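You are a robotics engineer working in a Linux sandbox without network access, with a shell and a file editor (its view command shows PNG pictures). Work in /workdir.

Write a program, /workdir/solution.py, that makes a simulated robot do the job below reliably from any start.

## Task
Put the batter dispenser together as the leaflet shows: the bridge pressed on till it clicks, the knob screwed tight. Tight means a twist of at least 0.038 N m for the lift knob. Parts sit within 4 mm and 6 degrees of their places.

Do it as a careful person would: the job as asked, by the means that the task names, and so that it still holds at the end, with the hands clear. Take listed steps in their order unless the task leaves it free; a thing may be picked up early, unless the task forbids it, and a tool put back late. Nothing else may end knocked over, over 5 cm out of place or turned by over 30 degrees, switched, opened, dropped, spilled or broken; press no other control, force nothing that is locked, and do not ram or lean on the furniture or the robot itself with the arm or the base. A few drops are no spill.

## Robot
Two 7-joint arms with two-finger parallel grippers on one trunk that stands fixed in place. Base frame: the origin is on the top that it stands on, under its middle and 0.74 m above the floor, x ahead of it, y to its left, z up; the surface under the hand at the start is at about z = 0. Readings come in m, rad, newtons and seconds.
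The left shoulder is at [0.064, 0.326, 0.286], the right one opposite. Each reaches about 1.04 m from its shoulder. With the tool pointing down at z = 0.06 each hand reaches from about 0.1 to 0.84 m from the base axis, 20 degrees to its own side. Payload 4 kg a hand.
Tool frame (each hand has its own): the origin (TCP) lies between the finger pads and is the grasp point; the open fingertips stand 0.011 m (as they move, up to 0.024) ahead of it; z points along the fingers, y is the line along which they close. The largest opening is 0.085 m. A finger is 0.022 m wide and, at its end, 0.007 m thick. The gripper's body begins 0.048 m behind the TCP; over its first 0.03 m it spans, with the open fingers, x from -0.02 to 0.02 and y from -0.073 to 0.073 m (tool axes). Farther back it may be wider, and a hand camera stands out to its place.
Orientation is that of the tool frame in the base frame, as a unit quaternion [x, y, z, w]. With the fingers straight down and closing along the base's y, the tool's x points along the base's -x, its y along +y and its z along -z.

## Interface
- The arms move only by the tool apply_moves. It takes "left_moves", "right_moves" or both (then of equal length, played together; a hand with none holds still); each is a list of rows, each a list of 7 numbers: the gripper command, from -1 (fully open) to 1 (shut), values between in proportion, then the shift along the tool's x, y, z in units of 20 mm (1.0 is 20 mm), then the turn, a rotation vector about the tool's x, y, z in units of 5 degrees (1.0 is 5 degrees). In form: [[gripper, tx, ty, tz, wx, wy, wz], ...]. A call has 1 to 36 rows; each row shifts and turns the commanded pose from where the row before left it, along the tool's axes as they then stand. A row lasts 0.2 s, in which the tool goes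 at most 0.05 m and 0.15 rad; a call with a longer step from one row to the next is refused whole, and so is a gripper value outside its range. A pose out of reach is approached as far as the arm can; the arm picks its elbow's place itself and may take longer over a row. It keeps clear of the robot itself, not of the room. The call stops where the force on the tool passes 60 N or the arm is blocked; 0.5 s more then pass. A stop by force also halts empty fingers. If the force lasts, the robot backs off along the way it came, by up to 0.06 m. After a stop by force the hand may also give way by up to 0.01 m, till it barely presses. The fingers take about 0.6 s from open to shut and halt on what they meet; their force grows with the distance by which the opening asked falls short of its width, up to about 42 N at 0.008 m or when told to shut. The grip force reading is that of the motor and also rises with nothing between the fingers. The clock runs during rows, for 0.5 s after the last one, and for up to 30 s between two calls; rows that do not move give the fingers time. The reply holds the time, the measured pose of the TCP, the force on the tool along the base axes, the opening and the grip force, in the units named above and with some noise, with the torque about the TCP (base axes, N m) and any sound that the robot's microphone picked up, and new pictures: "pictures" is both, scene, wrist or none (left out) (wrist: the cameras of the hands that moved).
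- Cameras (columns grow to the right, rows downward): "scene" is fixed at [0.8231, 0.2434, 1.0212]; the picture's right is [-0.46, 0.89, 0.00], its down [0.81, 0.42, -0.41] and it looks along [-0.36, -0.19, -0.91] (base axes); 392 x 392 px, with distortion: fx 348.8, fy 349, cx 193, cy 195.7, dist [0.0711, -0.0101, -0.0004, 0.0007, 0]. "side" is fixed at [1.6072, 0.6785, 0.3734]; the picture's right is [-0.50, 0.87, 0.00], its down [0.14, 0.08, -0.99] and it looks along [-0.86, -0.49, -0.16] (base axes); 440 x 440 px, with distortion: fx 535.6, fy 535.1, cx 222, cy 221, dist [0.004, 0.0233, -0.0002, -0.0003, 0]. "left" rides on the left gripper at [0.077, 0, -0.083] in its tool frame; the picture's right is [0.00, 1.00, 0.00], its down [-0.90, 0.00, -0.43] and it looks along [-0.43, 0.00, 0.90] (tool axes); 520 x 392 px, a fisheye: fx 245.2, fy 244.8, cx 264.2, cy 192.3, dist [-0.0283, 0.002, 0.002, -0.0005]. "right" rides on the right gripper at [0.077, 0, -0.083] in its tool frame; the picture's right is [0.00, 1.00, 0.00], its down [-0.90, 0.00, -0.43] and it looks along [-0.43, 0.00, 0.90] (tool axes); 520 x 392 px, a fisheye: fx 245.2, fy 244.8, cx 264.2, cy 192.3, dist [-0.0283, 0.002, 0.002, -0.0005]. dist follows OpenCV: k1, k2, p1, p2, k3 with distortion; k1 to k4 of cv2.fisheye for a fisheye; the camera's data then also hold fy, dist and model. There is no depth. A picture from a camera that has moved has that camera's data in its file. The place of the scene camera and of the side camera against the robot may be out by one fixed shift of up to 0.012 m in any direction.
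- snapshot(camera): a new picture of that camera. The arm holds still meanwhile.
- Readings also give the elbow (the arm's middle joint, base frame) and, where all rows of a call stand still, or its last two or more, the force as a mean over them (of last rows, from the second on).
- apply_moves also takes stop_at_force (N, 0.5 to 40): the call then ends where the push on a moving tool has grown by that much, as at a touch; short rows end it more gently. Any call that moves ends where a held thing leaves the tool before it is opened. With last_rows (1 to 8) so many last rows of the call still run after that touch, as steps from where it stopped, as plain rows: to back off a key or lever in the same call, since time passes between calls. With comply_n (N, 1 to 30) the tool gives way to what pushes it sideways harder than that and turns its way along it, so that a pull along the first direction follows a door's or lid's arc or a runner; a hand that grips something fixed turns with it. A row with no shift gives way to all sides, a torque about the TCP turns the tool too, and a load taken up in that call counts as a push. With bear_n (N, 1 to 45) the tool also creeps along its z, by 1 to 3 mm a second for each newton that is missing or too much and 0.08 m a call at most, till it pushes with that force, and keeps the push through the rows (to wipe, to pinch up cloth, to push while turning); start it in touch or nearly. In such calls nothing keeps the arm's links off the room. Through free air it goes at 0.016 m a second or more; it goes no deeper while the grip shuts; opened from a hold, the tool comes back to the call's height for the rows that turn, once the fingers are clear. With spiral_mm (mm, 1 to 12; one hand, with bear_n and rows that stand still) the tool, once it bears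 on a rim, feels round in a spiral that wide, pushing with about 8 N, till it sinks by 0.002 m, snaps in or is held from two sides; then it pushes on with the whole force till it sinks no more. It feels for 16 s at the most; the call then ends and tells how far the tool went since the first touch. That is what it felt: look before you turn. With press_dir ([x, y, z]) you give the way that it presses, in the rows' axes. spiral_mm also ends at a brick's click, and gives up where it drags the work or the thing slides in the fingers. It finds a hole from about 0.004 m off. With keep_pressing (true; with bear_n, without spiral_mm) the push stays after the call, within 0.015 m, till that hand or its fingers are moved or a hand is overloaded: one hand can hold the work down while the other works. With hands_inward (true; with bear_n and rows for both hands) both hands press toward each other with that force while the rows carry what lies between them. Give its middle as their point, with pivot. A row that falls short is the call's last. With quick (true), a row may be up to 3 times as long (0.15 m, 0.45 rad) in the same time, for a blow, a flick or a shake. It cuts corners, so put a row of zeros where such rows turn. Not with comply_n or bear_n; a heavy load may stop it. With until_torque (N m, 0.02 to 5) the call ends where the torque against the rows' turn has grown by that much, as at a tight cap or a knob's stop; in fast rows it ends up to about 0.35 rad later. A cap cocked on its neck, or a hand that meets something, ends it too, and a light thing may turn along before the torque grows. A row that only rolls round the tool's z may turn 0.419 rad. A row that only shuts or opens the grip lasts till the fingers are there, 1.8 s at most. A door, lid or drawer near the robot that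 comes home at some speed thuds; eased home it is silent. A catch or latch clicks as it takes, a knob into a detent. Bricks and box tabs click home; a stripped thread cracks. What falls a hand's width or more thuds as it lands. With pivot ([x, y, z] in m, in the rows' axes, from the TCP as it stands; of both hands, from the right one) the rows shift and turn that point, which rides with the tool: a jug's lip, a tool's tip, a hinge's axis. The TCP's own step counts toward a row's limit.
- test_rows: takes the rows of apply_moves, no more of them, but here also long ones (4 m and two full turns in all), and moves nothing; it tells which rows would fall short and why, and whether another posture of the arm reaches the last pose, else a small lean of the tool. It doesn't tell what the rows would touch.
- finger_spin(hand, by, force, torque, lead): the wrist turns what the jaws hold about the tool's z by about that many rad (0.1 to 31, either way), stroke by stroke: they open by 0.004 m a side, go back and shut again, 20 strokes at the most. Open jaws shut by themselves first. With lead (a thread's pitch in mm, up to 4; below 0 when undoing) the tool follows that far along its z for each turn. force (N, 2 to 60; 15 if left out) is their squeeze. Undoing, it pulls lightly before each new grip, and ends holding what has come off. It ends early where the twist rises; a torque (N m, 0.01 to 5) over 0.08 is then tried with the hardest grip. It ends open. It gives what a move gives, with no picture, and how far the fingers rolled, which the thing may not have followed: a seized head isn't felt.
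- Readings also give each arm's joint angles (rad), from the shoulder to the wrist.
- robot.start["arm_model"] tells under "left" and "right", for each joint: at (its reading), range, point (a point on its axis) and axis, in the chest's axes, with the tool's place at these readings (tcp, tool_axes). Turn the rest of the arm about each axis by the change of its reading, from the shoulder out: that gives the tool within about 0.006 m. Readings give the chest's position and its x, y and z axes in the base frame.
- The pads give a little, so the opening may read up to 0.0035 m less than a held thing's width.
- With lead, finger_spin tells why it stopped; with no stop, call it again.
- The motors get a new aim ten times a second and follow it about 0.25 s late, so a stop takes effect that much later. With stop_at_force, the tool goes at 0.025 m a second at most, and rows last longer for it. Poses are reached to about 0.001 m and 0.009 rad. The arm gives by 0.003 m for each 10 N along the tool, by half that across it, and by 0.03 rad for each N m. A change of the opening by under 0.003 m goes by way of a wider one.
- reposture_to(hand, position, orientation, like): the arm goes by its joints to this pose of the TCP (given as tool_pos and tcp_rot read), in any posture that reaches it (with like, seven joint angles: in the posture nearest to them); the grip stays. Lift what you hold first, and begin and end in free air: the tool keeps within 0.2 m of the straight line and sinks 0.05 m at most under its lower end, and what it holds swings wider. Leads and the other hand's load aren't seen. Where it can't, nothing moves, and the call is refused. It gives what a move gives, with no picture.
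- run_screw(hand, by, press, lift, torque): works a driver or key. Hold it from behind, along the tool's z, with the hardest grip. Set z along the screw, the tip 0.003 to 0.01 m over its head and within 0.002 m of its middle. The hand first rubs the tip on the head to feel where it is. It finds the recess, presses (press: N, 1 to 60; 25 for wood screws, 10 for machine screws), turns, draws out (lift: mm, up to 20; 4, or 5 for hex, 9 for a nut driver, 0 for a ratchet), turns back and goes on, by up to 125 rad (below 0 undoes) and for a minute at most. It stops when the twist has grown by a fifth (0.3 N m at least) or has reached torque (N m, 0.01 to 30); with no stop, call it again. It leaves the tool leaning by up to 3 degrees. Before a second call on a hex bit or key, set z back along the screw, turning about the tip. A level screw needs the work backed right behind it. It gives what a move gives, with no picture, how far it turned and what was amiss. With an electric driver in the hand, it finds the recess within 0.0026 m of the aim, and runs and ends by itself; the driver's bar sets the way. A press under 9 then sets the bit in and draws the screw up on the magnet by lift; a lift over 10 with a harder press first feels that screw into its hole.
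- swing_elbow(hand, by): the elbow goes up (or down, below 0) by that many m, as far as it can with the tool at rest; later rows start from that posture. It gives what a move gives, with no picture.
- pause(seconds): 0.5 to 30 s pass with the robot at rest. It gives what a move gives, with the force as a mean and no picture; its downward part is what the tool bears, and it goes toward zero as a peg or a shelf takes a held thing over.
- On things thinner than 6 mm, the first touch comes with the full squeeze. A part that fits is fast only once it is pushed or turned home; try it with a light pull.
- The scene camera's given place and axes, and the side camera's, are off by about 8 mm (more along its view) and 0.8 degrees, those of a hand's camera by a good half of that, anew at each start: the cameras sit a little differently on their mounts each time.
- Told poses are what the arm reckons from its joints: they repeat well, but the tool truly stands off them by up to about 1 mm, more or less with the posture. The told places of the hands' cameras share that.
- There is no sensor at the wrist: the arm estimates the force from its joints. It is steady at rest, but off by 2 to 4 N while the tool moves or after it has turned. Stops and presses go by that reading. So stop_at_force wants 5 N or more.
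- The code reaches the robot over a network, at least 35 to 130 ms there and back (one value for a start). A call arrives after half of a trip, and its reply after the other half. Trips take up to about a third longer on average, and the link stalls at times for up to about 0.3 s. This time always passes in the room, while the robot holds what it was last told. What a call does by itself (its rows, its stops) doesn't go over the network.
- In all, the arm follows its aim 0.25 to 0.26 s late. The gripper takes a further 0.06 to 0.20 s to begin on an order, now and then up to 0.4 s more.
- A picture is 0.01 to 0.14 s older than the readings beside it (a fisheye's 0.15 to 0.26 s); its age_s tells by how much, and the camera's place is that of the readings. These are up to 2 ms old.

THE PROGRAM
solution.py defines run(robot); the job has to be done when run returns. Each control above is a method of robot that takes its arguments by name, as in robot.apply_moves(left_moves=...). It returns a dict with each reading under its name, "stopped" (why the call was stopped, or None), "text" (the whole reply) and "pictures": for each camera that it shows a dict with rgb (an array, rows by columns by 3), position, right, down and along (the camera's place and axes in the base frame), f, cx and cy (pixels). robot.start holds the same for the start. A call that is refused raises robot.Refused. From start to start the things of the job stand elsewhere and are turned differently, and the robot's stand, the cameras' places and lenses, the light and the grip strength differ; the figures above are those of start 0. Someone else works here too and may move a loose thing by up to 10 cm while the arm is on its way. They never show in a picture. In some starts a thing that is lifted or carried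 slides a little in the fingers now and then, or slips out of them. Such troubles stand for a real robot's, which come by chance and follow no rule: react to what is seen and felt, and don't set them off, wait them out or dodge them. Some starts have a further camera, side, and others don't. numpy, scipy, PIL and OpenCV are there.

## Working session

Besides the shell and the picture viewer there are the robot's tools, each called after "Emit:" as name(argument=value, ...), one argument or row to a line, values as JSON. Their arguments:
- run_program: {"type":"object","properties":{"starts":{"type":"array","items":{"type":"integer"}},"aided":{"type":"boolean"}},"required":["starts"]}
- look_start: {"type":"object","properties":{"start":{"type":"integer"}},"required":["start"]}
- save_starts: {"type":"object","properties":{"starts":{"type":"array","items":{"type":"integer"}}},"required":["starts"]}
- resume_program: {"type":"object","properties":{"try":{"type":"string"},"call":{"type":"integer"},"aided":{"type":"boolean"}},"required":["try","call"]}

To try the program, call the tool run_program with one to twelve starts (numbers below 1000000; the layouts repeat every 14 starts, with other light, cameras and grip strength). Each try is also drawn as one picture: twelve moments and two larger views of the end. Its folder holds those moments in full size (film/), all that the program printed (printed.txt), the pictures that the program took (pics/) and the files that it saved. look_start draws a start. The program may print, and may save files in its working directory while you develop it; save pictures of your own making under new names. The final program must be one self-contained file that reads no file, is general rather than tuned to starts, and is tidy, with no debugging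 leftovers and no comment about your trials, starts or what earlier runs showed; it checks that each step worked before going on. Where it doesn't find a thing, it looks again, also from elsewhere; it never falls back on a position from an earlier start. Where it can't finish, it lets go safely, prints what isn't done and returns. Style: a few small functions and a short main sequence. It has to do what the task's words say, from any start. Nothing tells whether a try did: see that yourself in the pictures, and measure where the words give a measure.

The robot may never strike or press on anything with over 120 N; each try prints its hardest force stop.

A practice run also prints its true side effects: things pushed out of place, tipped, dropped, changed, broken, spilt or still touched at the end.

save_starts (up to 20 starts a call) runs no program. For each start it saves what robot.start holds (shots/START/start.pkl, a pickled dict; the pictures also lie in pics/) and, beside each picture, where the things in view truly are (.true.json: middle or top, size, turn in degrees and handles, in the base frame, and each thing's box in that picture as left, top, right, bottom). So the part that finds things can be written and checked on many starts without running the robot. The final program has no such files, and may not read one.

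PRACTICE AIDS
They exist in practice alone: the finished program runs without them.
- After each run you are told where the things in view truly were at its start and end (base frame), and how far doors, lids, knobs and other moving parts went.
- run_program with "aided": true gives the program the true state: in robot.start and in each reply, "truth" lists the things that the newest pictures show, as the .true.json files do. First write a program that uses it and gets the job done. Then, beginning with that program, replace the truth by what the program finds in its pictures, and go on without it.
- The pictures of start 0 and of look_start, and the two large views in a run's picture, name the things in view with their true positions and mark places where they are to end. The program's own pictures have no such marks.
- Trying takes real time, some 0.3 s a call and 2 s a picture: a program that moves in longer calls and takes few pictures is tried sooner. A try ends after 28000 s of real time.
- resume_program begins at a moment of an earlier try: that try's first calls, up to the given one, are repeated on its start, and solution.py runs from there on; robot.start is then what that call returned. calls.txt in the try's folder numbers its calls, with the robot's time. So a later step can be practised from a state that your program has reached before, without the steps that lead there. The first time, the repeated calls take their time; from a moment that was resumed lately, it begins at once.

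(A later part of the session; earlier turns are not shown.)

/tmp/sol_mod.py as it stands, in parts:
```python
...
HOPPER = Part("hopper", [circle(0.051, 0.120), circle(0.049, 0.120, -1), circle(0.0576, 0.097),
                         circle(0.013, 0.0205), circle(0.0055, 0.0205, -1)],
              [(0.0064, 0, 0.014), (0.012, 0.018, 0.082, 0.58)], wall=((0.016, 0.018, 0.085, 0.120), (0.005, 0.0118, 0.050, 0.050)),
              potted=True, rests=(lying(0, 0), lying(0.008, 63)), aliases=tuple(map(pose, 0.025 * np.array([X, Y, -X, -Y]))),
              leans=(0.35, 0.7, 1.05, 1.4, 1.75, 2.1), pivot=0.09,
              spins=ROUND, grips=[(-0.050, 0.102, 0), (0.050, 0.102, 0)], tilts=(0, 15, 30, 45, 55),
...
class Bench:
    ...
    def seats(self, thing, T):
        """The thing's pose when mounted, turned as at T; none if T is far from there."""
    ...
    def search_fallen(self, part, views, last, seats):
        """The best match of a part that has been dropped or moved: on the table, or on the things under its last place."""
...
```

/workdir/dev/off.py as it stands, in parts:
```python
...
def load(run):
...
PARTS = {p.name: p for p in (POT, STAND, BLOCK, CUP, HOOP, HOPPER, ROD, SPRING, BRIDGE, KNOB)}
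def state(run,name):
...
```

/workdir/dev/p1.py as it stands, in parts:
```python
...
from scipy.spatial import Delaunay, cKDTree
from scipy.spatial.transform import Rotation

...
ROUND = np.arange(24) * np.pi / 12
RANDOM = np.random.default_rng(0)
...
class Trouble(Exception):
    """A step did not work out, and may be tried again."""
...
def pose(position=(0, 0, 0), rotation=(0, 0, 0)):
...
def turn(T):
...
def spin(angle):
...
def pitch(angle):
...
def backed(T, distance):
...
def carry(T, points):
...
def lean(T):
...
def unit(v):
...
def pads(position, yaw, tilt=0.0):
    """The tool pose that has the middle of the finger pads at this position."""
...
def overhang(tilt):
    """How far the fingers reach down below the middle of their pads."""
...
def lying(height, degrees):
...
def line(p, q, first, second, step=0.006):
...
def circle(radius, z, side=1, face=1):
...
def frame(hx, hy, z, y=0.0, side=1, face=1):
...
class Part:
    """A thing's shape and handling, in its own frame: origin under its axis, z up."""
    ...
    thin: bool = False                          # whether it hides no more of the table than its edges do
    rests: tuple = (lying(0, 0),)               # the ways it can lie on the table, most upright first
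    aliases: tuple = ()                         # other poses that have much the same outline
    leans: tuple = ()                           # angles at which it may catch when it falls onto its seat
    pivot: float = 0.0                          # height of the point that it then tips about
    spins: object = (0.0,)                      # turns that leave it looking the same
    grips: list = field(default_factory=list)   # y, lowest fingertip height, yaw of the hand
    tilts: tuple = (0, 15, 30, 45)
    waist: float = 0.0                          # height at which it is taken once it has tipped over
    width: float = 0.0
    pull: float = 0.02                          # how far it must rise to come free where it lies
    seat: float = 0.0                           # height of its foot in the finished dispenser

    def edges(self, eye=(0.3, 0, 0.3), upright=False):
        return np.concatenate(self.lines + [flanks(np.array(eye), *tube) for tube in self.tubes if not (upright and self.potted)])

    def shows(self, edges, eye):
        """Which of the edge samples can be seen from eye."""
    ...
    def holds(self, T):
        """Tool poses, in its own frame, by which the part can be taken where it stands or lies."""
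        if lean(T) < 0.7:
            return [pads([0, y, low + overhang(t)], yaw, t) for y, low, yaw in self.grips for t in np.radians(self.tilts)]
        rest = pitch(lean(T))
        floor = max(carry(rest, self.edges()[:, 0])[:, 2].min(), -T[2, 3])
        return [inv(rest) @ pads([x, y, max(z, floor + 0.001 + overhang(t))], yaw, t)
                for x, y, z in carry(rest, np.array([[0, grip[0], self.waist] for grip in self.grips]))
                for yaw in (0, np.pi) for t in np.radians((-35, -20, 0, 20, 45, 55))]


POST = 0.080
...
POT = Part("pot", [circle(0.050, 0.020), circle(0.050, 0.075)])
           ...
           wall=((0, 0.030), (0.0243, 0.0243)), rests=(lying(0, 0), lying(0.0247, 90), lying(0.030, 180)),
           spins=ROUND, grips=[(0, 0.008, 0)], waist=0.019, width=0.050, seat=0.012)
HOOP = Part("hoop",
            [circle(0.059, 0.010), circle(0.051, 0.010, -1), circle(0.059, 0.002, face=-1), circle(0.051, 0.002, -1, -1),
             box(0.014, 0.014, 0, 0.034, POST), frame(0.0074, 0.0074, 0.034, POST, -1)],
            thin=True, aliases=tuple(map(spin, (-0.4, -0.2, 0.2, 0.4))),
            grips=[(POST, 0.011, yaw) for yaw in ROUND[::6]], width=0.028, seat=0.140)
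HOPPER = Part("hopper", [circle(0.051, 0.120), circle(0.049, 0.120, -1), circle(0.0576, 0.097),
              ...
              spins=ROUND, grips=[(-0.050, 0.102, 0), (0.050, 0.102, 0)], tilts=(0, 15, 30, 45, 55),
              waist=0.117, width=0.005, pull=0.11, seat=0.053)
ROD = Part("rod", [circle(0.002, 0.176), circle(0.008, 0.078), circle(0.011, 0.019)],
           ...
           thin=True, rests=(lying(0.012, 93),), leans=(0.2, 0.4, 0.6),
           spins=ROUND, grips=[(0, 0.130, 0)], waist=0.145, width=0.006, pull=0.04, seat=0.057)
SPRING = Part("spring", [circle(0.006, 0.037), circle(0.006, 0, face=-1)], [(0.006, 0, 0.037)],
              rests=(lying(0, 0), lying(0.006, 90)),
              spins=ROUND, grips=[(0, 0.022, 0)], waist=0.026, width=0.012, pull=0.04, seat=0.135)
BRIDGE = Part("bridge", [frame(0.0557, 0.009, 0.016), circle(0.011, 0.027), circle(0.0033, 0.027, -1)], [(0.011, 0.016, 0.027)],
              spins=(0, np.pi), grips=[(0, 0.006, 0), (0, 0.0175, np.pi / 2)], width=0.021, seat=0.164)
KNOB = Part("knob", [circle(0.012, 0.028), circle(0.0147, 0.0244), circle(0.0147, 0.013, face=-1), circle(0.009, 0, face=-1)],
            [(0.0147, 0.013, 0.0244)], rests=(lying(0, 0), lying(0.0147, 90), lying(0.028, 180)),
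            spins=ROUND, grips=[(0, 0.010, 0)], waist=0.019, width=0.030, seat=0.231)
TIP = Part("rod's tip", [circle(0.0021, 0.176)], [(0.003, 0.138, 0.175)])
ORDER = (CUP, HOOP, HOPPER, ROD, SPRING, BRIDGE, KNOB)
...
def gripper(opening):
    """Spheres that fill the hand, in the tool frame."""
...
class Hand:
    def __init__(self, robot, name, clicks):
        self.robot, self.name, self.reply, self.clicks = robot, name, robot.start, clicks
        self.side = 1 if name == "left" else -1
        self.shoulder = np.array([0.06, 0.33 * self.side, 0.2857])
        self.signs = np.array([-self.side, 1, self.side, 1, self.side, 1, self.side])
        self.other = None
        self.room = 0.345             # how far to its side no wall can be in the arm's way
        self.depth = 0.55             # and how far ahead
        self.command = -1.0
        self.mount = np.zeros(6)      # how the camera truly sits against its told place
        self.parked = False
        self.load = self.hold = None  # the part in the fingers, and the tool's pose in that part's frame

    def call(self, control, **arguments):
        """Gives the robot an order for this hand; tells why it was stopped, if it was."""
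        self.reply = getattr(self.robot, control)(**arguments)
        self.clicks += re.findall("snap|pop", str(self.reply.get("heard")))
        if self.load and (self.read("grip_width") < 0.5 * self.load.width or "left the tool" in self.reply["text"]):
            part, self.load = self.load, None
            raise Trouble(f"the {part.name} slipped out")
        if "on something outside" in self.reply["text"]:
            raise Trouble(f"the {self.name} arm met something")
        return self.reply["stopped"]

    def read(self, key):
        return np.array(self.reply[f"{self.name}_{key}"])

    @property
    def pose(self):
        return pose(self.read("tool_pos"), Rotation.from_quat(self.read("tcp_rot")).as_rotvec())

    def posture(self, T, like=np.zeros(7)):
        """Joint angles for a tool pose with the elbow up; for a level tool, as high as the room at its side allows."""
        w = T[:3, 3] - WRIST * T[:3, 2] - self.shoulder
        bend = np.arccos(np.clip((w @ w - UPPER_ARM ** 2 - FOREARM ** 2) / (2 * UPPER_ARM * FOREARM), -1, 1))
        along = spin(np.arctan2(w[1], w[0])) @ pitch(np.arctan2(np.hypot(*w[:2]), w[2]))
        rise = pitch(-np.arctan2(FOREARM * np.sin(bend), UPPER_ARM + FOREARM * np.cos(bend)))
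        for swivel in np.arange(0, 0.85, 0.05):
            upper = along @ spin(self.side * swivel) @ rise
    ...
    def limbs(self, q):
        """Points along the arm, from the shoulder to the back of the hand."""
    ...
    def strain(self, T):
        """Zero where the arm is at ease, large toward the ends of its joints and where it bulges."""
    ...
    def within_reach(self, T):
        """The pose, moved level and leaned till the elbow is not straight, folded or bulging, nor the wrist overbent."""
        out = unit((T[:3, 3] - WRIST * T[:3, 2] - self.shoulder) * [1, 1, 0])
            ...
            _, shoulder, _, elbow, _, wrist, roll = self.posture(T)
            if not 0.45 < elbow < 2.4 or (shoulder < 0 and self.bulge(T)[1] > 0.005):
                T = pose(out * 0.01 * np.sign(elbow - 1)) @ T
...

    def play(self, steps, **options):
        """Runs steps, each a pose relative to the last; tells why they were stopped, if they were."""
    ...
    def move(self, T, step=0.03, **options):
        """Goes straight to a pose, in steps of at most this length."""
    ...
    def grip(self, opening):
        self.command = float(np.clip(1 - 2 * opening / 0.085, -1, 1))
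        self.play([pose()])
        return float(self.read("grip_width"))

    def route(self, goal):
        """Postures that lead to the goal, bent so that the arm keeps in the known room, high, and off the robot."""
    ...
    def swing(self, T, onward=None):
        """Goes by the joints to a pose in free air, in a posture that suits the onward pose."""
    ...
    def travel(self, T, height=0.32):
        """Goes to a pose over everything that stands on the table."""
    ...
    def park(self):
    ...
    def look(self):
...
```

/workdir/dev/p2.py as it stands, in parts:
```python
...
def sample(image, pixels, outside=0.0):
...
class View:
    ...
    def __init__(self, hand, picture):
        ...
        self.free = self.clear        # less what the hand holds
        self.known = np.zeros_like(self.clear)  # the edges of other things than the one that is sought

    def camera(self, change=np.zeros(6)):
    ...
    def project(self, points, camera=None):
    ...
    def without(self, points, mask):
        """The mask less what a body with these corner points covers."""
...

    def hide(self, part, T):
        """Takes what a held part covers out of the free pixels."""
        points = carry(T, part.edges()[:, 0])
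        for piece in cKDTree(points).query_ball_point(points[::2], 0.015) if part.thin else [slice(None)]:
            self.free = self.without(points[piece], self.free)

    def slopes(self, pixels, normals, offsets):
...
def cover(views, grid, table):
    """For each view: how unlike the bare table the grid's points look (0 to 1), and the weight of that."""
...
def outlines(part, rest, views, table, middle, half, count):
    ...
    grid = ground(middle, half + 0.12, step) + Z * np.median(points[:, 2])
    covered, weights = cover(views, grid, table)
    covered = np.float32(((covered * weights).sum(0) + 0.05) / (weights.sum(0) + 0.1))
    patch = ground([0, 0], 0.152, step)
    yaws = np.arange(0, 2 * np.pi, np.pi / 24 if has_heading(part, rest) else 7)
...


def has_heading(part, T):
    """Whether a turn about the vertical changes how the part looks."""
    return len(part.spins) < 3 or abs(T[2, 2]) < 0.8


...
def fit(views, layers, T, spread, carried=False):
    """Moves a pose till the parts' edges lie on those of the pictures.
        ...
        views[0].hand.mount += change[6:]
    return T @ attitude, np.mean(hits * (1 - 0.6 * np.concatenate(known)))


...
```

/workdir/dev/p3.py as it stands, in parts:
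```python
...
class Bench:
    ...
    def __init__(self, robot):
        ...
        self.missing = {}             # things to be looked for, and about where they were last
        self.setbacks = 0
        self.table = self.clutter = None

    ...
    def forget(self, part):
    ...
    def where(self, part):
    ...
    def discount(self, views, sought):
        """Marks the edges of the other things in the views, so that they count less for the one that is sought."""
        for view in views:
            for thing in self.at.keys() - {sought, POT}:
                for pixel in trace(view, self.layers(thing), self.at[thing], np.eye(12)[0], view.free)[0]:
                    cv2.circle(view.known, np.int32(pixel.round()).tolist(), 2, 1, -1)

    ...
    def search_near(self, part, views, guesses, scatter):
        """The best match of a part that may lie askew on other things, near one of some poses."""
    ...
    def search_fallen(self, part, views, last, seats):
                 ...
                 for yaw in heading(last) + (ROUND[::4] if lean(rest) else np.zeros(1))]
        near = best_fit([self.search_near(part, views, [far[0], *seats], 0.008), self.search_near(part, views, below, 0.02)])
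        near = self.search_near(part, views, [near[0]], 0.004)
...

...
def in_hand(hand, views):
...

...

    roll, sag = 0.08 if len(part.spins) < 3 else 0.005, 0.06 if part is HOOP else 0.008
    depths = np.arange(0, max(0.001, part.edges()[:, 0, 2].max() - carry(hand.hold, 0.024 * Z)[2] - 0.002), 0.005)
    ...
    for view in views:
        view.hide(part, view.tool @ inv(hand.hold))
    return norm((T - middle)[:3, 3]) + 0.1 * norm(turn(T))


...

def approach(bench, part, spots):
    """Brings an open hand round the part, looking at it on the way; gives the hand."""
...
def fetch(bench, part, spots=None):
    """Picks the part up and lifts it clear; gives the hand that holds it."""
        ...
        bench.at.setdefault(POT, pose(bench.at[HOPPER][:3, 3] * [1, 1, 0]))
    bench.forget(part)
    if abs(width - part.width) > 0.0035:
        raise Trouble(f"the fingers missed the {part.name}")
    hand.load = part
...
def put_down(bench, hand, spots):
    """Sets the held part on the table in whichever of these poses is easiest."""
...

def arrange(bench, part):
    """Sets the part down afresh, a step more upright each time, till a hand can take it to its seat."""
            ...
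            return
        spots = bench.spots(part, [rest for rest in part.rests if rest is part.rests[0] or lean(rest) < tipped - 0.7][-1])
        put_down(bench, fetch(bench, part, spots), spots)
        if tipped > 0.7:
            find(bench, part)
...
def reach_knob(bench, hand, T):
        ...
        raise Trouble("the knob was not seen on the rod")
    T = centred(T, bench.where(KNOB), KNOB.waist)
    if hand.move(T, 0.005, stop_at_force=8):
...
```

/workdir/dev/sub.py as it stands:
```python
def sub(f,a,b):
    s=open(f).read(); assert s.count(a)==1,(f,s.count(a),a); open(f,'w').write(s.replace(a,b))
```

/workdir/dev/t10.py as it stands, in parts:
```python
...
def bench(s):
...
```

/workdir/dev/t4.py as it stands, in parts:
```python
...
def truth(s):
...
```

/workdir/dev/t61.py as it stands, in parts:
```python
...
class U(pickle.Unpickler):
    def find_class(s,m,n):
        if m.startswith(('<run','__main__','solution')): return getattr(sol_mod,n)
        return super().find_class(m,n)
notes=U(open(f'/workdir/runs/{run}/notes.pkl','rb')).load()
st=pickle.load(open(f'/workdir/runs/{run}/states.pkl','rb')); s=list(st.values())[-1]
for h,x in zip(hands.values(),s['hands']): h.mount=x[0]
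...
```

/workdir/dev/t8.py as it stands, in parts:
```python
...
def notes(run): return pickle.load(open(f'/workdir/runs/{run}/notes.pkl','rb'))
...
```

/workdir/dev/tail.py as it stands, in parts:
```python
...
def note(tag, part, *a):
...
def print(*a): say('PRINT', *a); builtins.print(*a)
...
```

View /tmp/m1.png

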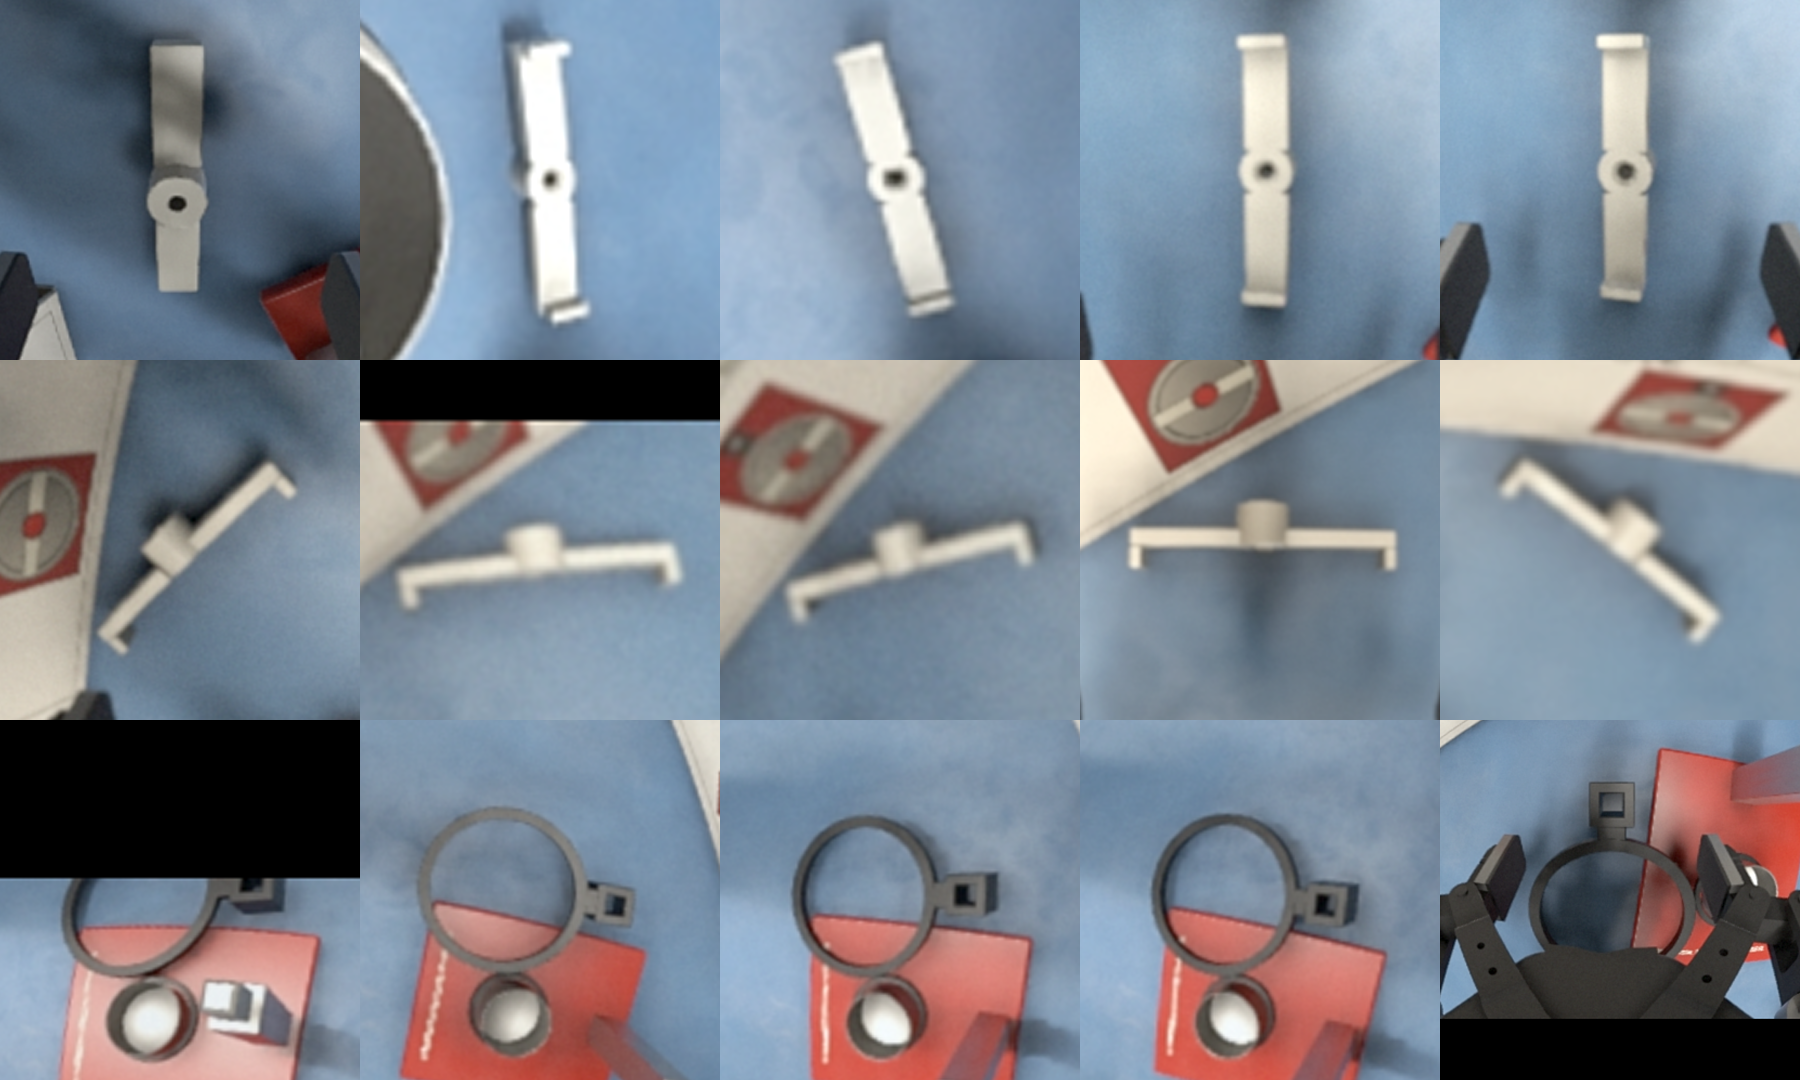

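```bash
cd /workdir/dev; cp p1.py p1.bak4; cp p2.py p2.bak4; cp p3.py p3.bak4; python - <<'E'
from sub import sub
# ---- p1
sub('p1.py','''    waist: float = 0.0                          # height at which it is taken once it has tipped over
''','''    pinches: tuple = ()                         # points at which it is taken once it has tipped over
''')
sub('p1.py','''    def edges(self, eye=''','''    @property
    def round(self):
        return len(self.spins) > 2

    def edges(self, eye=''')
sub('p1.py','''        if lean(T) < 0.7:
            return [pads([0, y, low + overhang(t)], yaw, t) for y, low, yaw in self.grips for t in np.radians(self.tilts)]
        rest = pitch(lean(T))
        floor = max(carry(rest, self.edges()[:, 0])[:, 2].min(), -T[2, 3])
        return [inv(rest) @ pads([x, y, max(z, floor + 0.001 + overhang(t))], yaw, t)
                for x, y, z in carry(rest, np.array([[0, grip[0], self.waist] for grip in self.grips]))
                for yaw in (0, np.pi) for t in np.radians((-35, -20, 0, 20, 45, 55))]
''','''        if lean(T) > 0.7:
            return self.pinched(T)
        return [pads([0, y, low + overhang(t)], yaw, t) for y, low, yaw in self.grips for t in np.radians(self.tilts)]

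    def pinched(self, T):
        """The holds from above at its pinch points."""
        rest = pitch(lean(T)) if self.round else spin(-np.arctan2(T[1, 0], T[0, 0])) @ pose(rotation=turn(T))
        floor = max(carry(rest, self.edges()[:, 0])[:, 2].min(), -T[2, 3])
        return [inv(rest) @ pads([x, y, max(z, floor + 0.001 + overhang(t))], yaw, t) for x, y, z in carry(rest, np.array(self.pinches))
                for yaw in (0, np.pi) for t in np.radians((-35, -20, 0, 20, 45, 55))]
''')
sub('p1.py','grips=[(0, 0.008, 0)], waist=0.019,','grips=[(0, 0.008, 0)], pinches=[(0, 0, 0.019)],')
sub('p1.py','''frame(0.0074, 0.0074, 0.034, POST, -1)],
            thin=True, aliases=tuple(map(spin, (-0.4, -0.2, 0.2, 0.4))),
            grips=[(POST, 0.011, yaw) for yaw in ROUND[::6]], width''','''frame(0.0074, 0.0074, 0.034, POST, -1), frame(0.0074, 0.0074, 0, POST, 0, -1)],
            thin=True, rests=(lying(0, 0), pose(Z * 0.021, X * np.radians(169))), aliases=tuple(map(spin, (-0.4, -0.2, 0.2, 0.4))),
            grips=[(POST, 0.011, yaw) for yaw in ROUND[::6]], pinches=[(0, -0.055, 0.006)], width''')
sub('p1.py','waist=0.117,','pinches=[(0, -0.050, 0.117), (0, 0.050, 0.117)],')
sub('p1.py','waist=0.145,','pinches=[(0, 0, 0.145)],')
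sub('p1.py','waist=0.026,','pinches=[(0, 0, 0.026)],')
sub('p1.py','grips=[(0, 0.010, 0)], waist=0.019,','grips=[(0, 0.010, 0)], pinches=[(0, 0, 0.019)],')
sub('p1.py','''BRIDGE = Part("bridge", [frame(0.0557, 0.009, 0.016), circle(0.011, 0.027), circle(0.0033, 0.027, -1)], [(0.011, 0.016, 0.027)],
              spins=(0, np.pi), grips=[(0, 0.006, 0), (0, 0.0175, np.pi / 2)], width=0.021, seat=0.164)''',
'''BRIDGE = Part("bridge",
              [frame(0.0557, 0.009, 0.016), circle(0.011, 0.027), circle(0.0033, 0.027, -1),
               *(line([-0.05, y, 0.010], [0.05, y, 0.010], np.sign(y) * Y, -Z) for y in (-0.009, 0.009)), circle(0.0033, 0.010, 0, -1),
               *(line([x, -0.009, 0], [x, 0.009, 0], -Z, -Z, 0.003) for x in (-0.0557, -0.0517, 0.0517, 0.0557))],
              [(0.011, 0.016, 0.027)], rests=(lying(0, 0), pose(Z * 0.0105, X * np.pi / 2), lying(0.027, 180)), spins=(0, np.pi),
              grips=[(0, 0.006, 0), (0, 0.0175, np.pi / 2)], pinches=[(-0.033, 0, 0.013), (0.033, 0, 0.013)], width=0.021, seat=0.164)''')
sub('p1.py','''        self.load = self.hold = None  # the part in the fingers, and the tool's pose in that part's frame
''','''        self.load = self.hold = None  # the part in the fingers, and the tool's pose in that part's frame
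        self.span = 0.0               # the opening at the last grip
''')
sub('p1.py','self.read("grip_width") < 0.5 * self.load.width','self.read("grip_width") < 0.45 * self.span')
sub('p1.py','''        self.play([pose()])
        return float(self.read("grip_width"))
''','''        self.play([pose()])
        self.span = float(self.read("grip_width"))
        return self.span
''')
sub('p1.py','''        """The pose, moved level and leaned till the elbow is not straight, folded or bulging, nor the wrist overbent."""''',
'''        """The pose, moved level and leaned till it is off the other shoulder, and elbow and wrist are at ease."""''')
sub('p1.py','''            if not 0.45 < elbow < 2.4 or''','''            away = (T[:3, 3] - self.other.shoulder) * [1, 1, 0]
            if norm(away) < 0.19:
                T = pose(0.01 * unit(away)) @ T
            elif not 0.45 < elbow < 2.4 or''')
# ---- p2
sub('p2.py','''        self.known = np.zeros_like(self.clear)  # the edges of other things than the one that is sought
''','''        self.open = self.clear        # less other things than the one that is sought
        self.known = np.zeros_like(self.clear)  # the edges of those things
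''')
sub('p2.py','''    def hide(self, part, T):
        """Takes what a held part covers out of the free pixels."""
        points = carry(T, part.edges()[:, 0])
        for piece in cKDTree(points).query_ball_point(points[::2], 0.015) if part.thin else [slice(None)]:
            self.free = self.without(points[piece], self.free)
''','''    def beside(self, part, T, mask):
        """The mask less what a part covers."""
        points = carry(T, part.edges()[:, 0])
        for piece in cKDTree(points).query_ball_point(points[::2], 0.015) if part.thin else [slice(None)]:
            mask = self.without(points[piece], mask)
        return mask
''')
sub('p2.py','''    covered, weights = cover(views, grid, table)
    covered = np.float32(''','''    covered, weights = cover(views, grid, table)
    covered *= [sample(view.open, view.project(grid)) for view in views]
    covered = np.float32(''')
sub('p2.py','return len(part.spins) < 3 or','return not part.round or')
sub('p2.py','np.mean(hits * (1 - 0.6 * np.concatenate(known)))','hits @ (1 - 0.6 * np.concatenate(known)) / max(len(hits), 20 * len(views[:4]))')
# ---- p3
sub('p3.py','''        self.setbacks = 0
        self.table''','''        self.taken_from = {}
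        self.setbacks = 0
        self.table''')
sub('p3.py','''        """Marks the edges of the other things in the views, so that they count less for the one that is sought."""
        for view in views:
            for thing in self.at.keys() - {sought, POT}:
''','''        """Marks the other things and their edges in the views, so that they count less for the one that is sought."""
        for view in views:
            for thing in self.at.keys() - {sought, POT}:
                view.open = view.beside(thing, self.at[thing], view.open)
''')
sub('p3.py','self.search_near(part, views, [far[0], *seats], 0.008)','self.search_near(part, views, [far[0], self.taken_from.get(part, last), *seats], 0.008)')
sub('p3.py','roll, sag = 0.08 if len(part.spins) < 3 else 0.005,','roll, sag = 0.005 if part.round else 0.08,')
sub('p3.py','view.hide(part, view.tool @ inv(hand.hold))','view.free = view.beside(part, view.tool @ inv(hand.hold), view.free)')
sub('p3.py','KNOB.waist','0.019')
sub('p3.py','''    bench.forget(part)
    if abs(width - part.width) > 0.0035:
''','''    bench.taken_from[part] = bench.where(part)
    bench.forget(part)
    if width < 0.002 or (abs(width - part.width) > 0.0035 and not overturned(part, bench.taken_from[part])):
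''')
sub('p3.py','''def approach(bench, part, spots):''','''def overturned(part, T):
    """Whether the part lies so that one hand alone cannot set it upright."""
    return not part.round and lean(T) > 0.7


def approach(bench, part, spots):''')
sub('p3.py','''def arrange(bench, part):''','''def meeting(giver):
    """The best pose in the air for the held part, and a hold from its top by which the other hand takes it there."""
    part, taker, body = giver.load, giver.other, gripper(giver.load.width + 0.02)

    def cost(T, hold):
        hands = (giver, T @ giver.hold), (taker, T @ hold)
        gap = cdist(*(hand.limbs(hand.posture(U)) for hand, U in hands)).min()
        return 4000 * max(0.18 - gap, 0) + sum(hand.strain(U) + hand.strain(backed(U, 0.1)) + 20 * U[2, 2] for hand, U in hands)

    holds = [hold for hold in part.holds(pose()) + part.pinched(pose())
             if (cdist(carry(hold, body[:, :3]), carry(giver.hold, body[:, :3])) - body[:, 3] - body[:, 3:]).min() > 0.015]
    poses = [pose([0.42, RANDOM.uniform(-0.1, 0.1), 0.38], rotation.as_rotvec()) for rotation in Rotation.random(600, RANDOM)]
    return min(((T, hold) for T, hold in product(poses, holds) if max((T @ giver.hold)[2, 2], (T @ hold)[2, 2]) < 0.1),
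               key=lambda choice: cost(*choice))


def hand_over(giver):
    """Passes the held part to the other hand."""
    part, taker = giver.load, giver.other
    T, hold = meeting(giver)
    giver.travel(T @ giver.hold, 0.38)
    taker.grip(part.width + 0.035)
    taker.swing(backed(T @ hold, 0.1))
    seen, share = fit([taker.look()], [(part, pose())], T, [0.003] * 3 + [0.04] * 3)
    note("meet", part, seen, share)
    taker.move((seen if share > 0.5 else T) @ hold, 0.005, stop_at_force=7)
    if not 0.014 < taker.grip(0) < part.width + 0.004:
        raise Trouble(f"the second hand missed the {part.name}")
    note("taken", part, taker)
    giver.load, taker.load, taker.hold = None, part, hold


def turn_over(bench, part):
    """Sets an overturned part upright by passing it from hand to hand; lays it back where that fails."""
    place = bench.where(part)
    giver = fetch(bench, part, [place])
    try:
        hand_over(giver)
    finally:
        idle = giver if giver.other.load else giver.other
        idle.grip(0.05)
        if not idle.parked:
            idle.move(backed(idle.pose, 0.1))
        idle.park()
        if giver.load:
            put_down(bench, giver, [place])
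    put_down(bench, giver.other, bench.spots(part, pose()))


def arrange(bench, part):''')
sub('p3.py','''        spots = bench.spots(part, [rest for rest in part.rests if rest is part.rests[0] or lean(rest) < tipped - 0.7][-1])
        put_down(bench, fetch(bench, part, spots), spots)
''','''        if overturned(part, bench.where(part)):
            turn_over(bench, part)
        else:
            spots = bench.spots(part, [rest for rest in part.rests if rest is part.rests[0] or lean(rest) < tipped - 0.7][-1])
            put_down(bench, fetch(bench, part, spots), spots)
''')
sub('p1.py','from scipy.spatial.transform','from scipy.spatial.distance import cdist\nfrom scipy.spatial.transform')
E
cat t55.py; grep -n "waist" p*.py
```

```text
from off import *
from t28 import mounts
import sol_mod
for run,js in (('034_start69',(45,80,57)),('034_start56',(45,)),('027_start33',(45,))):
  N=pickle.load(open(f'/workdir/runs/{run}/notes.pkl','rb'))
  hands,V=load(run); mounts(run,hands)
  for j in js:
    b=state(run,'hopper'); b.at[POT]=pose(b.at[HOPPER][:3,3]*[1,1,0]); b.forget(HOPPER)
    last=[n for n in N if n[0]=='last' and n[2]==j]; vs=V[j-3:j+1]; t=vs[-1].truth['hopper']
    last=last[0][3][0] if last else pose(t['centre'])
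    t0=time.time(); T,s=b.search_fallen(HOPPER,vs,last,b.seats(HOPPER,last))
    print(run,j,'%.2f'%s,(1e3*(carry(T,Z*.06)-t['centre'])).round(),'lean %.0f/%s'%(np.degrees(lean(T)),t['tilt']),'%.0fs'%(time.time()-t0))
    if s>.6 and lean(T)>1:
        b.at[HOPPER]=T
        for h in b.hands: h.reply={h.name+'_joint angles':np.zeros(7)}
        c=b.plan(HOPPER); print(c[0],c[1].name,np.degrees(np.arccos(-(c[3]@c[2])[2,2])),np.degrees(np.arccos(-(c[2])[2,2])))
```

```bash
cd /workdir/dev; cat > t63.py <<'E'
from off import *
import sol_mod
from multiprocessing import Pool
def job(a):
    run,only=a
    N=pickle.load(open(f'/workdir/runs/{run}/notes.pkl','rb')); out=[]
    lasts=[n for n in N if n[0]=='last' and (not only or n[1] in only)]
    if not lasts: return out
    hands,V=load(run); st=pickle.load(open(f'/workdir/runs/{run}/states.pkl','rb')); seen={}
    for _,name,j,a in lasts:
        if name not in st or name not in V[j].truth: continue
        t=V[j].truth[name]; key=(name,tuple(np.round(t['centre'],2)))
        if key in seen or norm((a[0][:3,3]-t['centre'])[:2])>.3: continue
        seen[key]=1
        part=PARTS[name]; b=state(run,name)
        for h,s in zip(hands.values(),st[name]['hands']): h.mount=s[0]
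        if part is HOPPER: b.at.setdefault(POT,pose(b.at[HOPPER][:3,3]*[1,1,0]))
        b.taken_from[part]=b.where(part); b.forget(part); vs=V[j-3:j+1]
        old=[n for n in N if n[0] in('far','near') and n[2]==j]
        t0=time.time(); T,s=b.search_fallen(part,vs,a[0],b.seats(part,a[0]))
        e=part.edges()[:,0]; mid=(e.min(0)+e.max(0))/2*[0,1,1]; mid[2]=e[:,2].max()/2
        d=1e3*(carry(T,mid)-t['centre']); bad=norm(d)>9 or abs(np.degrees(lean(T))-t['tilt'])>20
        out.append('%s %s v%d %.2f (old %.2f) %s lean %.0f/%s z %.3f %.0fs %s'%(run,name,j,s,max(n[3][1] for n in old),d.round(),np.degrees(lean(T)),t['tilt'],t['centre'][2],time.time()-t0,'<<<<' if bad else ''))
    return out
if __name__=='__main__':
    runs=[f.split('/')[-2] for f in sorted(glob.glob('/workdir/runs/%s*/notes.pkl'%sys.argv[1]))]
    with Pool(2) as p:
        for o in p.imap(job,[(r,sys.argv[2:]) for r in runs]):
            for l in o: print(l,flush=True)
E
OMP_NUM_THREADS=1 timeout 560 python t63.py '03[0-8]'
```

```text
033_start44 hoop v27 0.86 (old 0.87) [-1.  1.  0.] lean 0/0 z 0.017 16s 
033_start44 hoop v33 0.96 (old 0.96) [-1.  1. -0.] lean 0/0 z 0.017 16s 
033_start44 rod v57 0.70 (old 0.84) [22. -1. -0.] lean 99/93 z 0.008 10s <<<<
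033_start44 rod v63 0.95 (old 0.96) [-0.  2.  3.] lean 94/93 z 0.008 6s 
033_start44 rod v69 0.86 (old 0.86) [-2.  2.  3.] lean 95/93 z 0.007 6s 
033_start44 knob v96 0.65 (old 0.60) [1. 1. 1.] lean 1/1 z 0.245 5s 
033_start54 knob v61 0.79 (old 0.81) [-0. -0.  2.] lean 3/1 z 0.245 5s 
033_start55 cup v21 0.85 (old 0.83) [-1.  1. -1.] lean 3/0 z 0.015 6s 
034_start56 cup v21 0.78 (old 0.79) [ 1. -0. -2.] lean 1/0 z 0.033 7s 
034_start56 hopper v45 0.83 (old 0.99) [-0.  2. -6.] lean 5/0 z 0.069 7s 
034_start67 bridge v57 0.93 (old 0.94) [-1.  1. -1.] lean 0/0 z 0.014 7s 
034_start69 hoop v27 0.96 (old 0.97) [-1.  1. -0.] lean 0/0 z 0.017 15s 
034_start69 hopper v45 0.73 (old 0.46) [-1.  0. -1.] lean 93/93 z 0.174 18s 
034_start69 hopper v80 0.76 (old 0.51) [-2. -0. -1.] lean 83/82 z 0.173 17s 
038_start86 spring v45 0.70 (old 0.70) [1. 2. 2.] lean 1/0 z 0.031 4s 
038_start86 knob v63 0.88 (old 0.89) [ 1. -1.  4.] lean 8/0 z 0.014 5s 
038_start87 hoop v27 0.88 (old 0.90) [-1. -2. -0.] lean 0/0 z 0.017 15s 
038_start87 spring v51 0.87 (old 0.86) [ 1. -1. -2.] lean 1/0 z 0.045 4s 
038_start88 cup v21 0.92 (old 0.91) [-0. -0.  0.] lean 0/0 z 0.015 7s 
038_start88 cup v27 0.84 (old 0.84) [-1. -0. -2.] lean 1/0 z 0.033 7s 
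038_start88 hopper v45 0.78 (old 0.94) [ 0. -1.  0.] lean 0/0 z 0.069 12s 
038_start88 bridge v69 0.88 (old 0.78) [-0. -0. -0.] lean 171/180 z 0.014 7s 
038_start88 bridge v90 0.86 (old 0.76) [ 0. -0. -0.] lean 180/180 z 0.014 7s 
038_start88 bridge v101 0.88 (old 0.77) [-1. -0. -0.] lean 178/180 z 0.014 7s 
038_start89 hoop v27 0.87 (old 0.25) [-1. -1. -1.] lean 174/174 z 0.012 16s 
038_start89 hoop v122 0.64 (old 0.63) [-0. -1. 23.] lean 1/179 z 0.156 16s <<<<
038_start90 cup v23 0.35 (old 0.55) [185. -89. -15.] lean 0/8 z 0.030 7s <<<<
038_start90 hoop v51 0.89 (old 0.89) [ 0.  3. -1.] lean 10/9 z 0.026 16s 
038_start90 knob v87 0.20 (old 0.46) [ 177. -198. -105.] lean 84/134 z 0.117 5s <<<<
038_start91 hoop v27 0.92 (old 0.92) [ 0.  1. -2.] lean 11/11 z 0.026 17s 
038_start91 rod v45 0.89 (old 0.41) [1. 2. 0.] lean 0/0 z 0.096 6s 
038_start92 cup v24 0.82 (old 0.83) [-0. -1.  0.] lean 0/0 z 0.015 6s 
038_start92 rod v48 0.79 (old 0.78) [-12. -12.   1.] lean 83/93 z 0.008 9s <<<<
038_start93 hopper v33 0.89 (old 0.89) [ 1.  1. -1.] lean 63/63 z 0.035 17s 
038_start93 rod v48 0.92 (old 0.91) [0. 3. 1.] lean 83/83 z 0.019 8s 
038_start93 bridge v65 0.76 (old 0.60) [-1.  1.  1.] lean 90/90 z 0.010 6s 
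```

```bash
cd /workdir/dev; sed -n '10,36p' ../runs/038_start90/dev.txt | cut -c1-220; python t61.py 038_start90 near:23:4 near:35:4
```

```text
plan cup left cost 3.0 tilt 0

plan cup left cost 3.0 tilt 0
locate cup #66 v16 0.84 err(-0.2 -0.5 0.0) tilt 0.0/0
locate cup #69 v17 0.70 err(0.4 -0.4 0.0) tilt 0.0/0

plan cup right cost 1.8 tilt 0
locate cup #78 v18 0.85 err(1.2 1.0 0.0) tilt 0.0/0
locate cup #81 v19 0.80 err(1.3 0.9 0.0) tilt 0.0/0
gripped cup #86 246s r [ 0.4341 -0.2746  0.0327] F [-1.9  0.   2.3] M -0.110 w 0.0505 44.2 true [0.433, -0.274, 0.015] [0.0, 0.03] 92.0 0
low way cup #88 248s r [ 0.4337 -0.2748  0.0924] F [-0.7  0.6 -1.6] M -0.120 w 0.0505 44.3 true [0.432, -0.275, 0.075] [0.06, 0.09] 92.0 0 off [ 177.3  -87.7 -174.6]
   #92 276s apply_moves low way cup heard: thud | stopped in row 2 (right hand): the held thing left the tool; the commanded pose is now the measured one
PRINT Trying again: the cup slipped out.
   truth {'name': 'drip cup', 'centre': [0.246, 0.009, 0.03], 'size': [0.05, 0.05, 0.03], 'yaw': 139.0, 'tilt': 8, 'foot_top_z': [0.011, 0.049]}
   truth {'name': 'drip cup', 'centre': [0.246, 0.009, 0.03], 'size': [0.05, 0.05, 0.03], 'yaw': 139.0, 'tilt': 8, 'foot_top_z': [0.011, 0.049]}
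last cup #109 v23 0.00 err(0.6 1.9 181.5) tilt 0.2/8
far cup #109 v23 0.30 err(48.9 -226.4 -5.3) tilt 90.0/8
near cup #109 v23 0.55 err(0.1 2.5 1.7) tilt 6.2/8
hollow [4.75 3.12 3.   4.8 ] cup #109 v23 0.00 err(0.1 2.5 1.7) tilt 6.2/8
   #144 389s apply_moves hollow [4.75 3.12 3.   4.8 ] cup right hand out of reach, approached as far as the arm can: row 5 (row 5: the arm would meet the other arm; short by 0.012 m and 0.0 rad)
last cup #149 v35 0.00 err(0.2 243.4 -5.3) tilt 90.0/8
far cup #149 v35 0.53 err(-248.9 18.9 -19.0) tilt 180.0/8
near cup #149 v35 0.61 err(-235.6 24.0 -18.5) tilt 153.9/8
hollow [5.66 4.3  6.61 5.4 ] cup #149 v35 0.00 err(-235.6 24.0 -18.5) tilt 153.9/8
   #158 411s apply_moves hollow [5.66 4.3  6.61 5.4 ] cup right hand out of reach, approached as far as the arm can: row 6 (row 6: the arm would meet the robot's body; short by 0.025 m and 0.0 rad)
   #161 413s apply_moves hollow [5.66 4.3  6.61 5.4 ] cup right hand out of reach, approached as far as the arm can: row 1 (row 1: the arm would meet the robot's body; short by 0.024 m and 0.0 rad)
near cup 23 [0.2458 0.0136 0.0128] 0.5531914893617021
95
94
94
93
near cup 35 [0.0071 0.0254 0.0285] 0.6075581395348837
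96
97
20
96
```

View /tmp/m1.png

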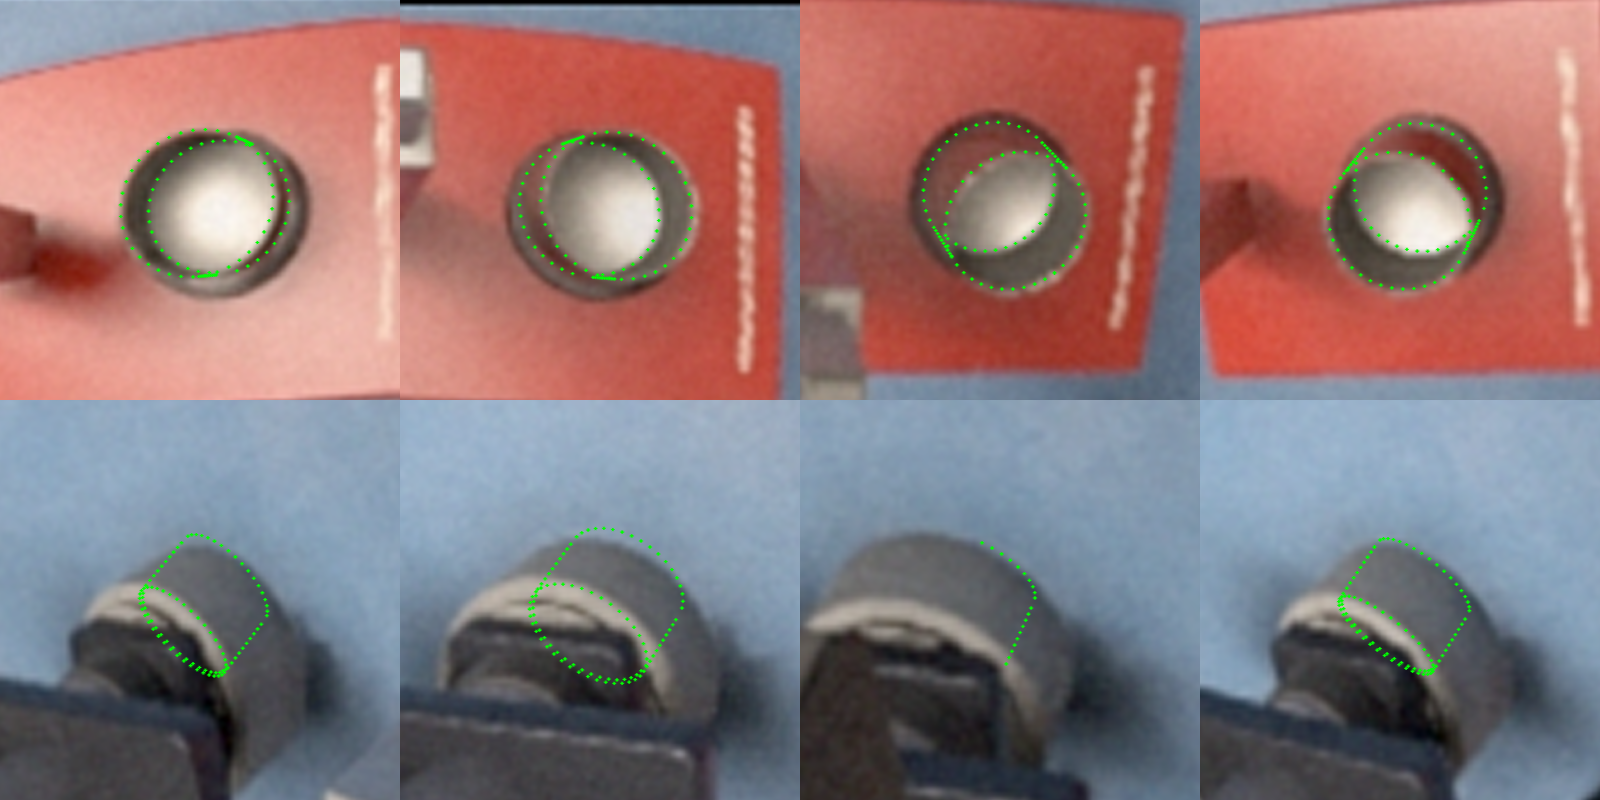

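```bash
cd /workdir/dev; sed -n '36,60p' ../runs/038_start90/dev.txt | cut -c1-200; cat > t64.py <<'E'
from off import *
import sol_mod
run,name,j=sys.argv[1],sys.argv[2],int(sys.argv[3])
N=pickle.load(open(f'/workdir/runs/{run}/notes.pkl','rb'))
hands,V=load(run); st=pickle.load(open(f'/workdir/runs/{run}/states.pkl','rb'))
a=[n for n in N if n[0]=='last' and n[2]==j][0][3]; t=V[j].truth[name]
part=PARTS[name]; b=state(run,name)
for h,s in zip(hands.values(),st[name]['hands']): h.mount=s[0]
b.taken_from[part]=b.where(part); b.forget(part); vs=V[j-3:j+1]
sol_mod.note=lambda tag,p,T,s: print('  ',tag,'%.2f'%s,(1e3*(carry(T,Z*part.edges()[:,0,2].max()/2)-t['centre'])).round(),'lean %.0f'%np.degrees(lean(T)))
for k in range(int(sys.argv[4])): print(b.search_fallen(part,vs,a[0],b.seats(part,a[0]))[1])
E
python t64.py 038_start90 cup 23 3
```

```text
   #161 413s apply_moves hollow [5.66 4.3  6.61 5.4 ] cup right hand out of reach, approached as far as the arm can: row 1 (row 1: the arm would meet the robot's body; short by 0.024 m and 0.0 rad)
last cup #163 v39 0.00 err(-237.0 20.8 -11.4) tilt 26.1/8
far cup #163 v39 0.40 err(-350.8 -4.1 -19.0) tilt 180.0/8
near cup #163 v39 0.49 err(-255.9 19.2 -2.3) tilt 94.8/8

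plan cup left cost 2.4 tilt 0

plan cup left cost 5.0 tilt 0
locate cup #172 v40 0.64 err(-0.4 0.7 1.7) tilt 6.2/8
locate cup #175 v41 0.68 err(-0.5 1.1 1.7) tilt 6.2/8
gripped cup #180 453s l [0.2462 0.0087 0.0449] F [-1.4  0.5  2.6] M 0.020 w 0.0496 43.7 true [0.247, 0.009, 0.03] [0.01, 0.05] 140.0 8
low way cup #182 455s l [0.2467 0.0049 0.1044] F [ 0.8 -1.8  0.9] M 0.050 w 0.0496 43.8 true [0.247, 0.005, 0.09] [0.07, 0.11] 140.0 8 off [ 0.3 -2.8 -2.6]
in hand cup #191 v43 0.73 err(-0.7 0.5 0.3) tilt 0.6/2 d [ 1.2 -0.4 -2.3] [ 0.  -0.6 -0. ]
locate stand #191 v43 0.95 err(0.2 0.4 0.0 0.0d) tilt 0.0/0
   #193 468s apply_moves locate stand stopped in row 25 (left hand): the force on the tool changed by as much as was asked; the commanded pose now lies on the row's line, as far along as the tool got
down cup #193 468s l [0.2451 0.0088 0.042 ] F [ 0.6 -0.4 -0.1] M -0.140 w 0.0496 43.5 true [0.246, 0.007, 0.028] [0.012, 0.043] 147.0 1 off [ 0.3 -0.4  0.3]
seat cup #204 v45 0.81 err(-0.8 0.8 -2.5) tilt 0.2/0
== hoop from call 204

plan hoop right cost 1.9 tilt 0

plan hoop right cost 1.9 tilt 0
locate hoop #212 v46 0.90 err(0.5 2.1 0.0 0.1d) tilt 0.0/0
locate hoop #215 v47 0.90 err(0.7 2.0 0.0 0.0d) tilt 0.0/0
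gripped hoop #220 515s r [0.2345 0.259  0.0347] F [-2.   1.1  0.1] M 0.030 w 0.0281 43.0 true [0.285, 0.22, 0.017] [0.0, 0.034] 54.0 0
   last 0.00 [  1.   2. 178.] lean 0
   far 0.65 [185. -89. -15.] lean 0
   near 0.67 [182. -87.  -7.] lean 5
   hollow [1.65 1.75 1.73 1.96] 0.00 [185. -89. -15.] lean 0
0.34690026954177894
   last 0.00 [  1.   2. 178.] lean 0
   far 0.65 [185. -89. -15.] lean 0
   near 0.64 [188. -89. -10.] lean 8
   hollow [1.65 1.75 1.73 1.96] 0.00 [185. -89. -15.] lean 0
0.34690026954177894
   last 0.00 [  1.   2. 178.] lean 0
   far 0.65 [185. -89. -15.] lean 0
   near 0.68 [182. -86.  -5.] lean 17
   hollow [1.72 1.68 1.58 1.85] 0.00 [182. -86.  -5.] lean 17
0.37741935483870964
```

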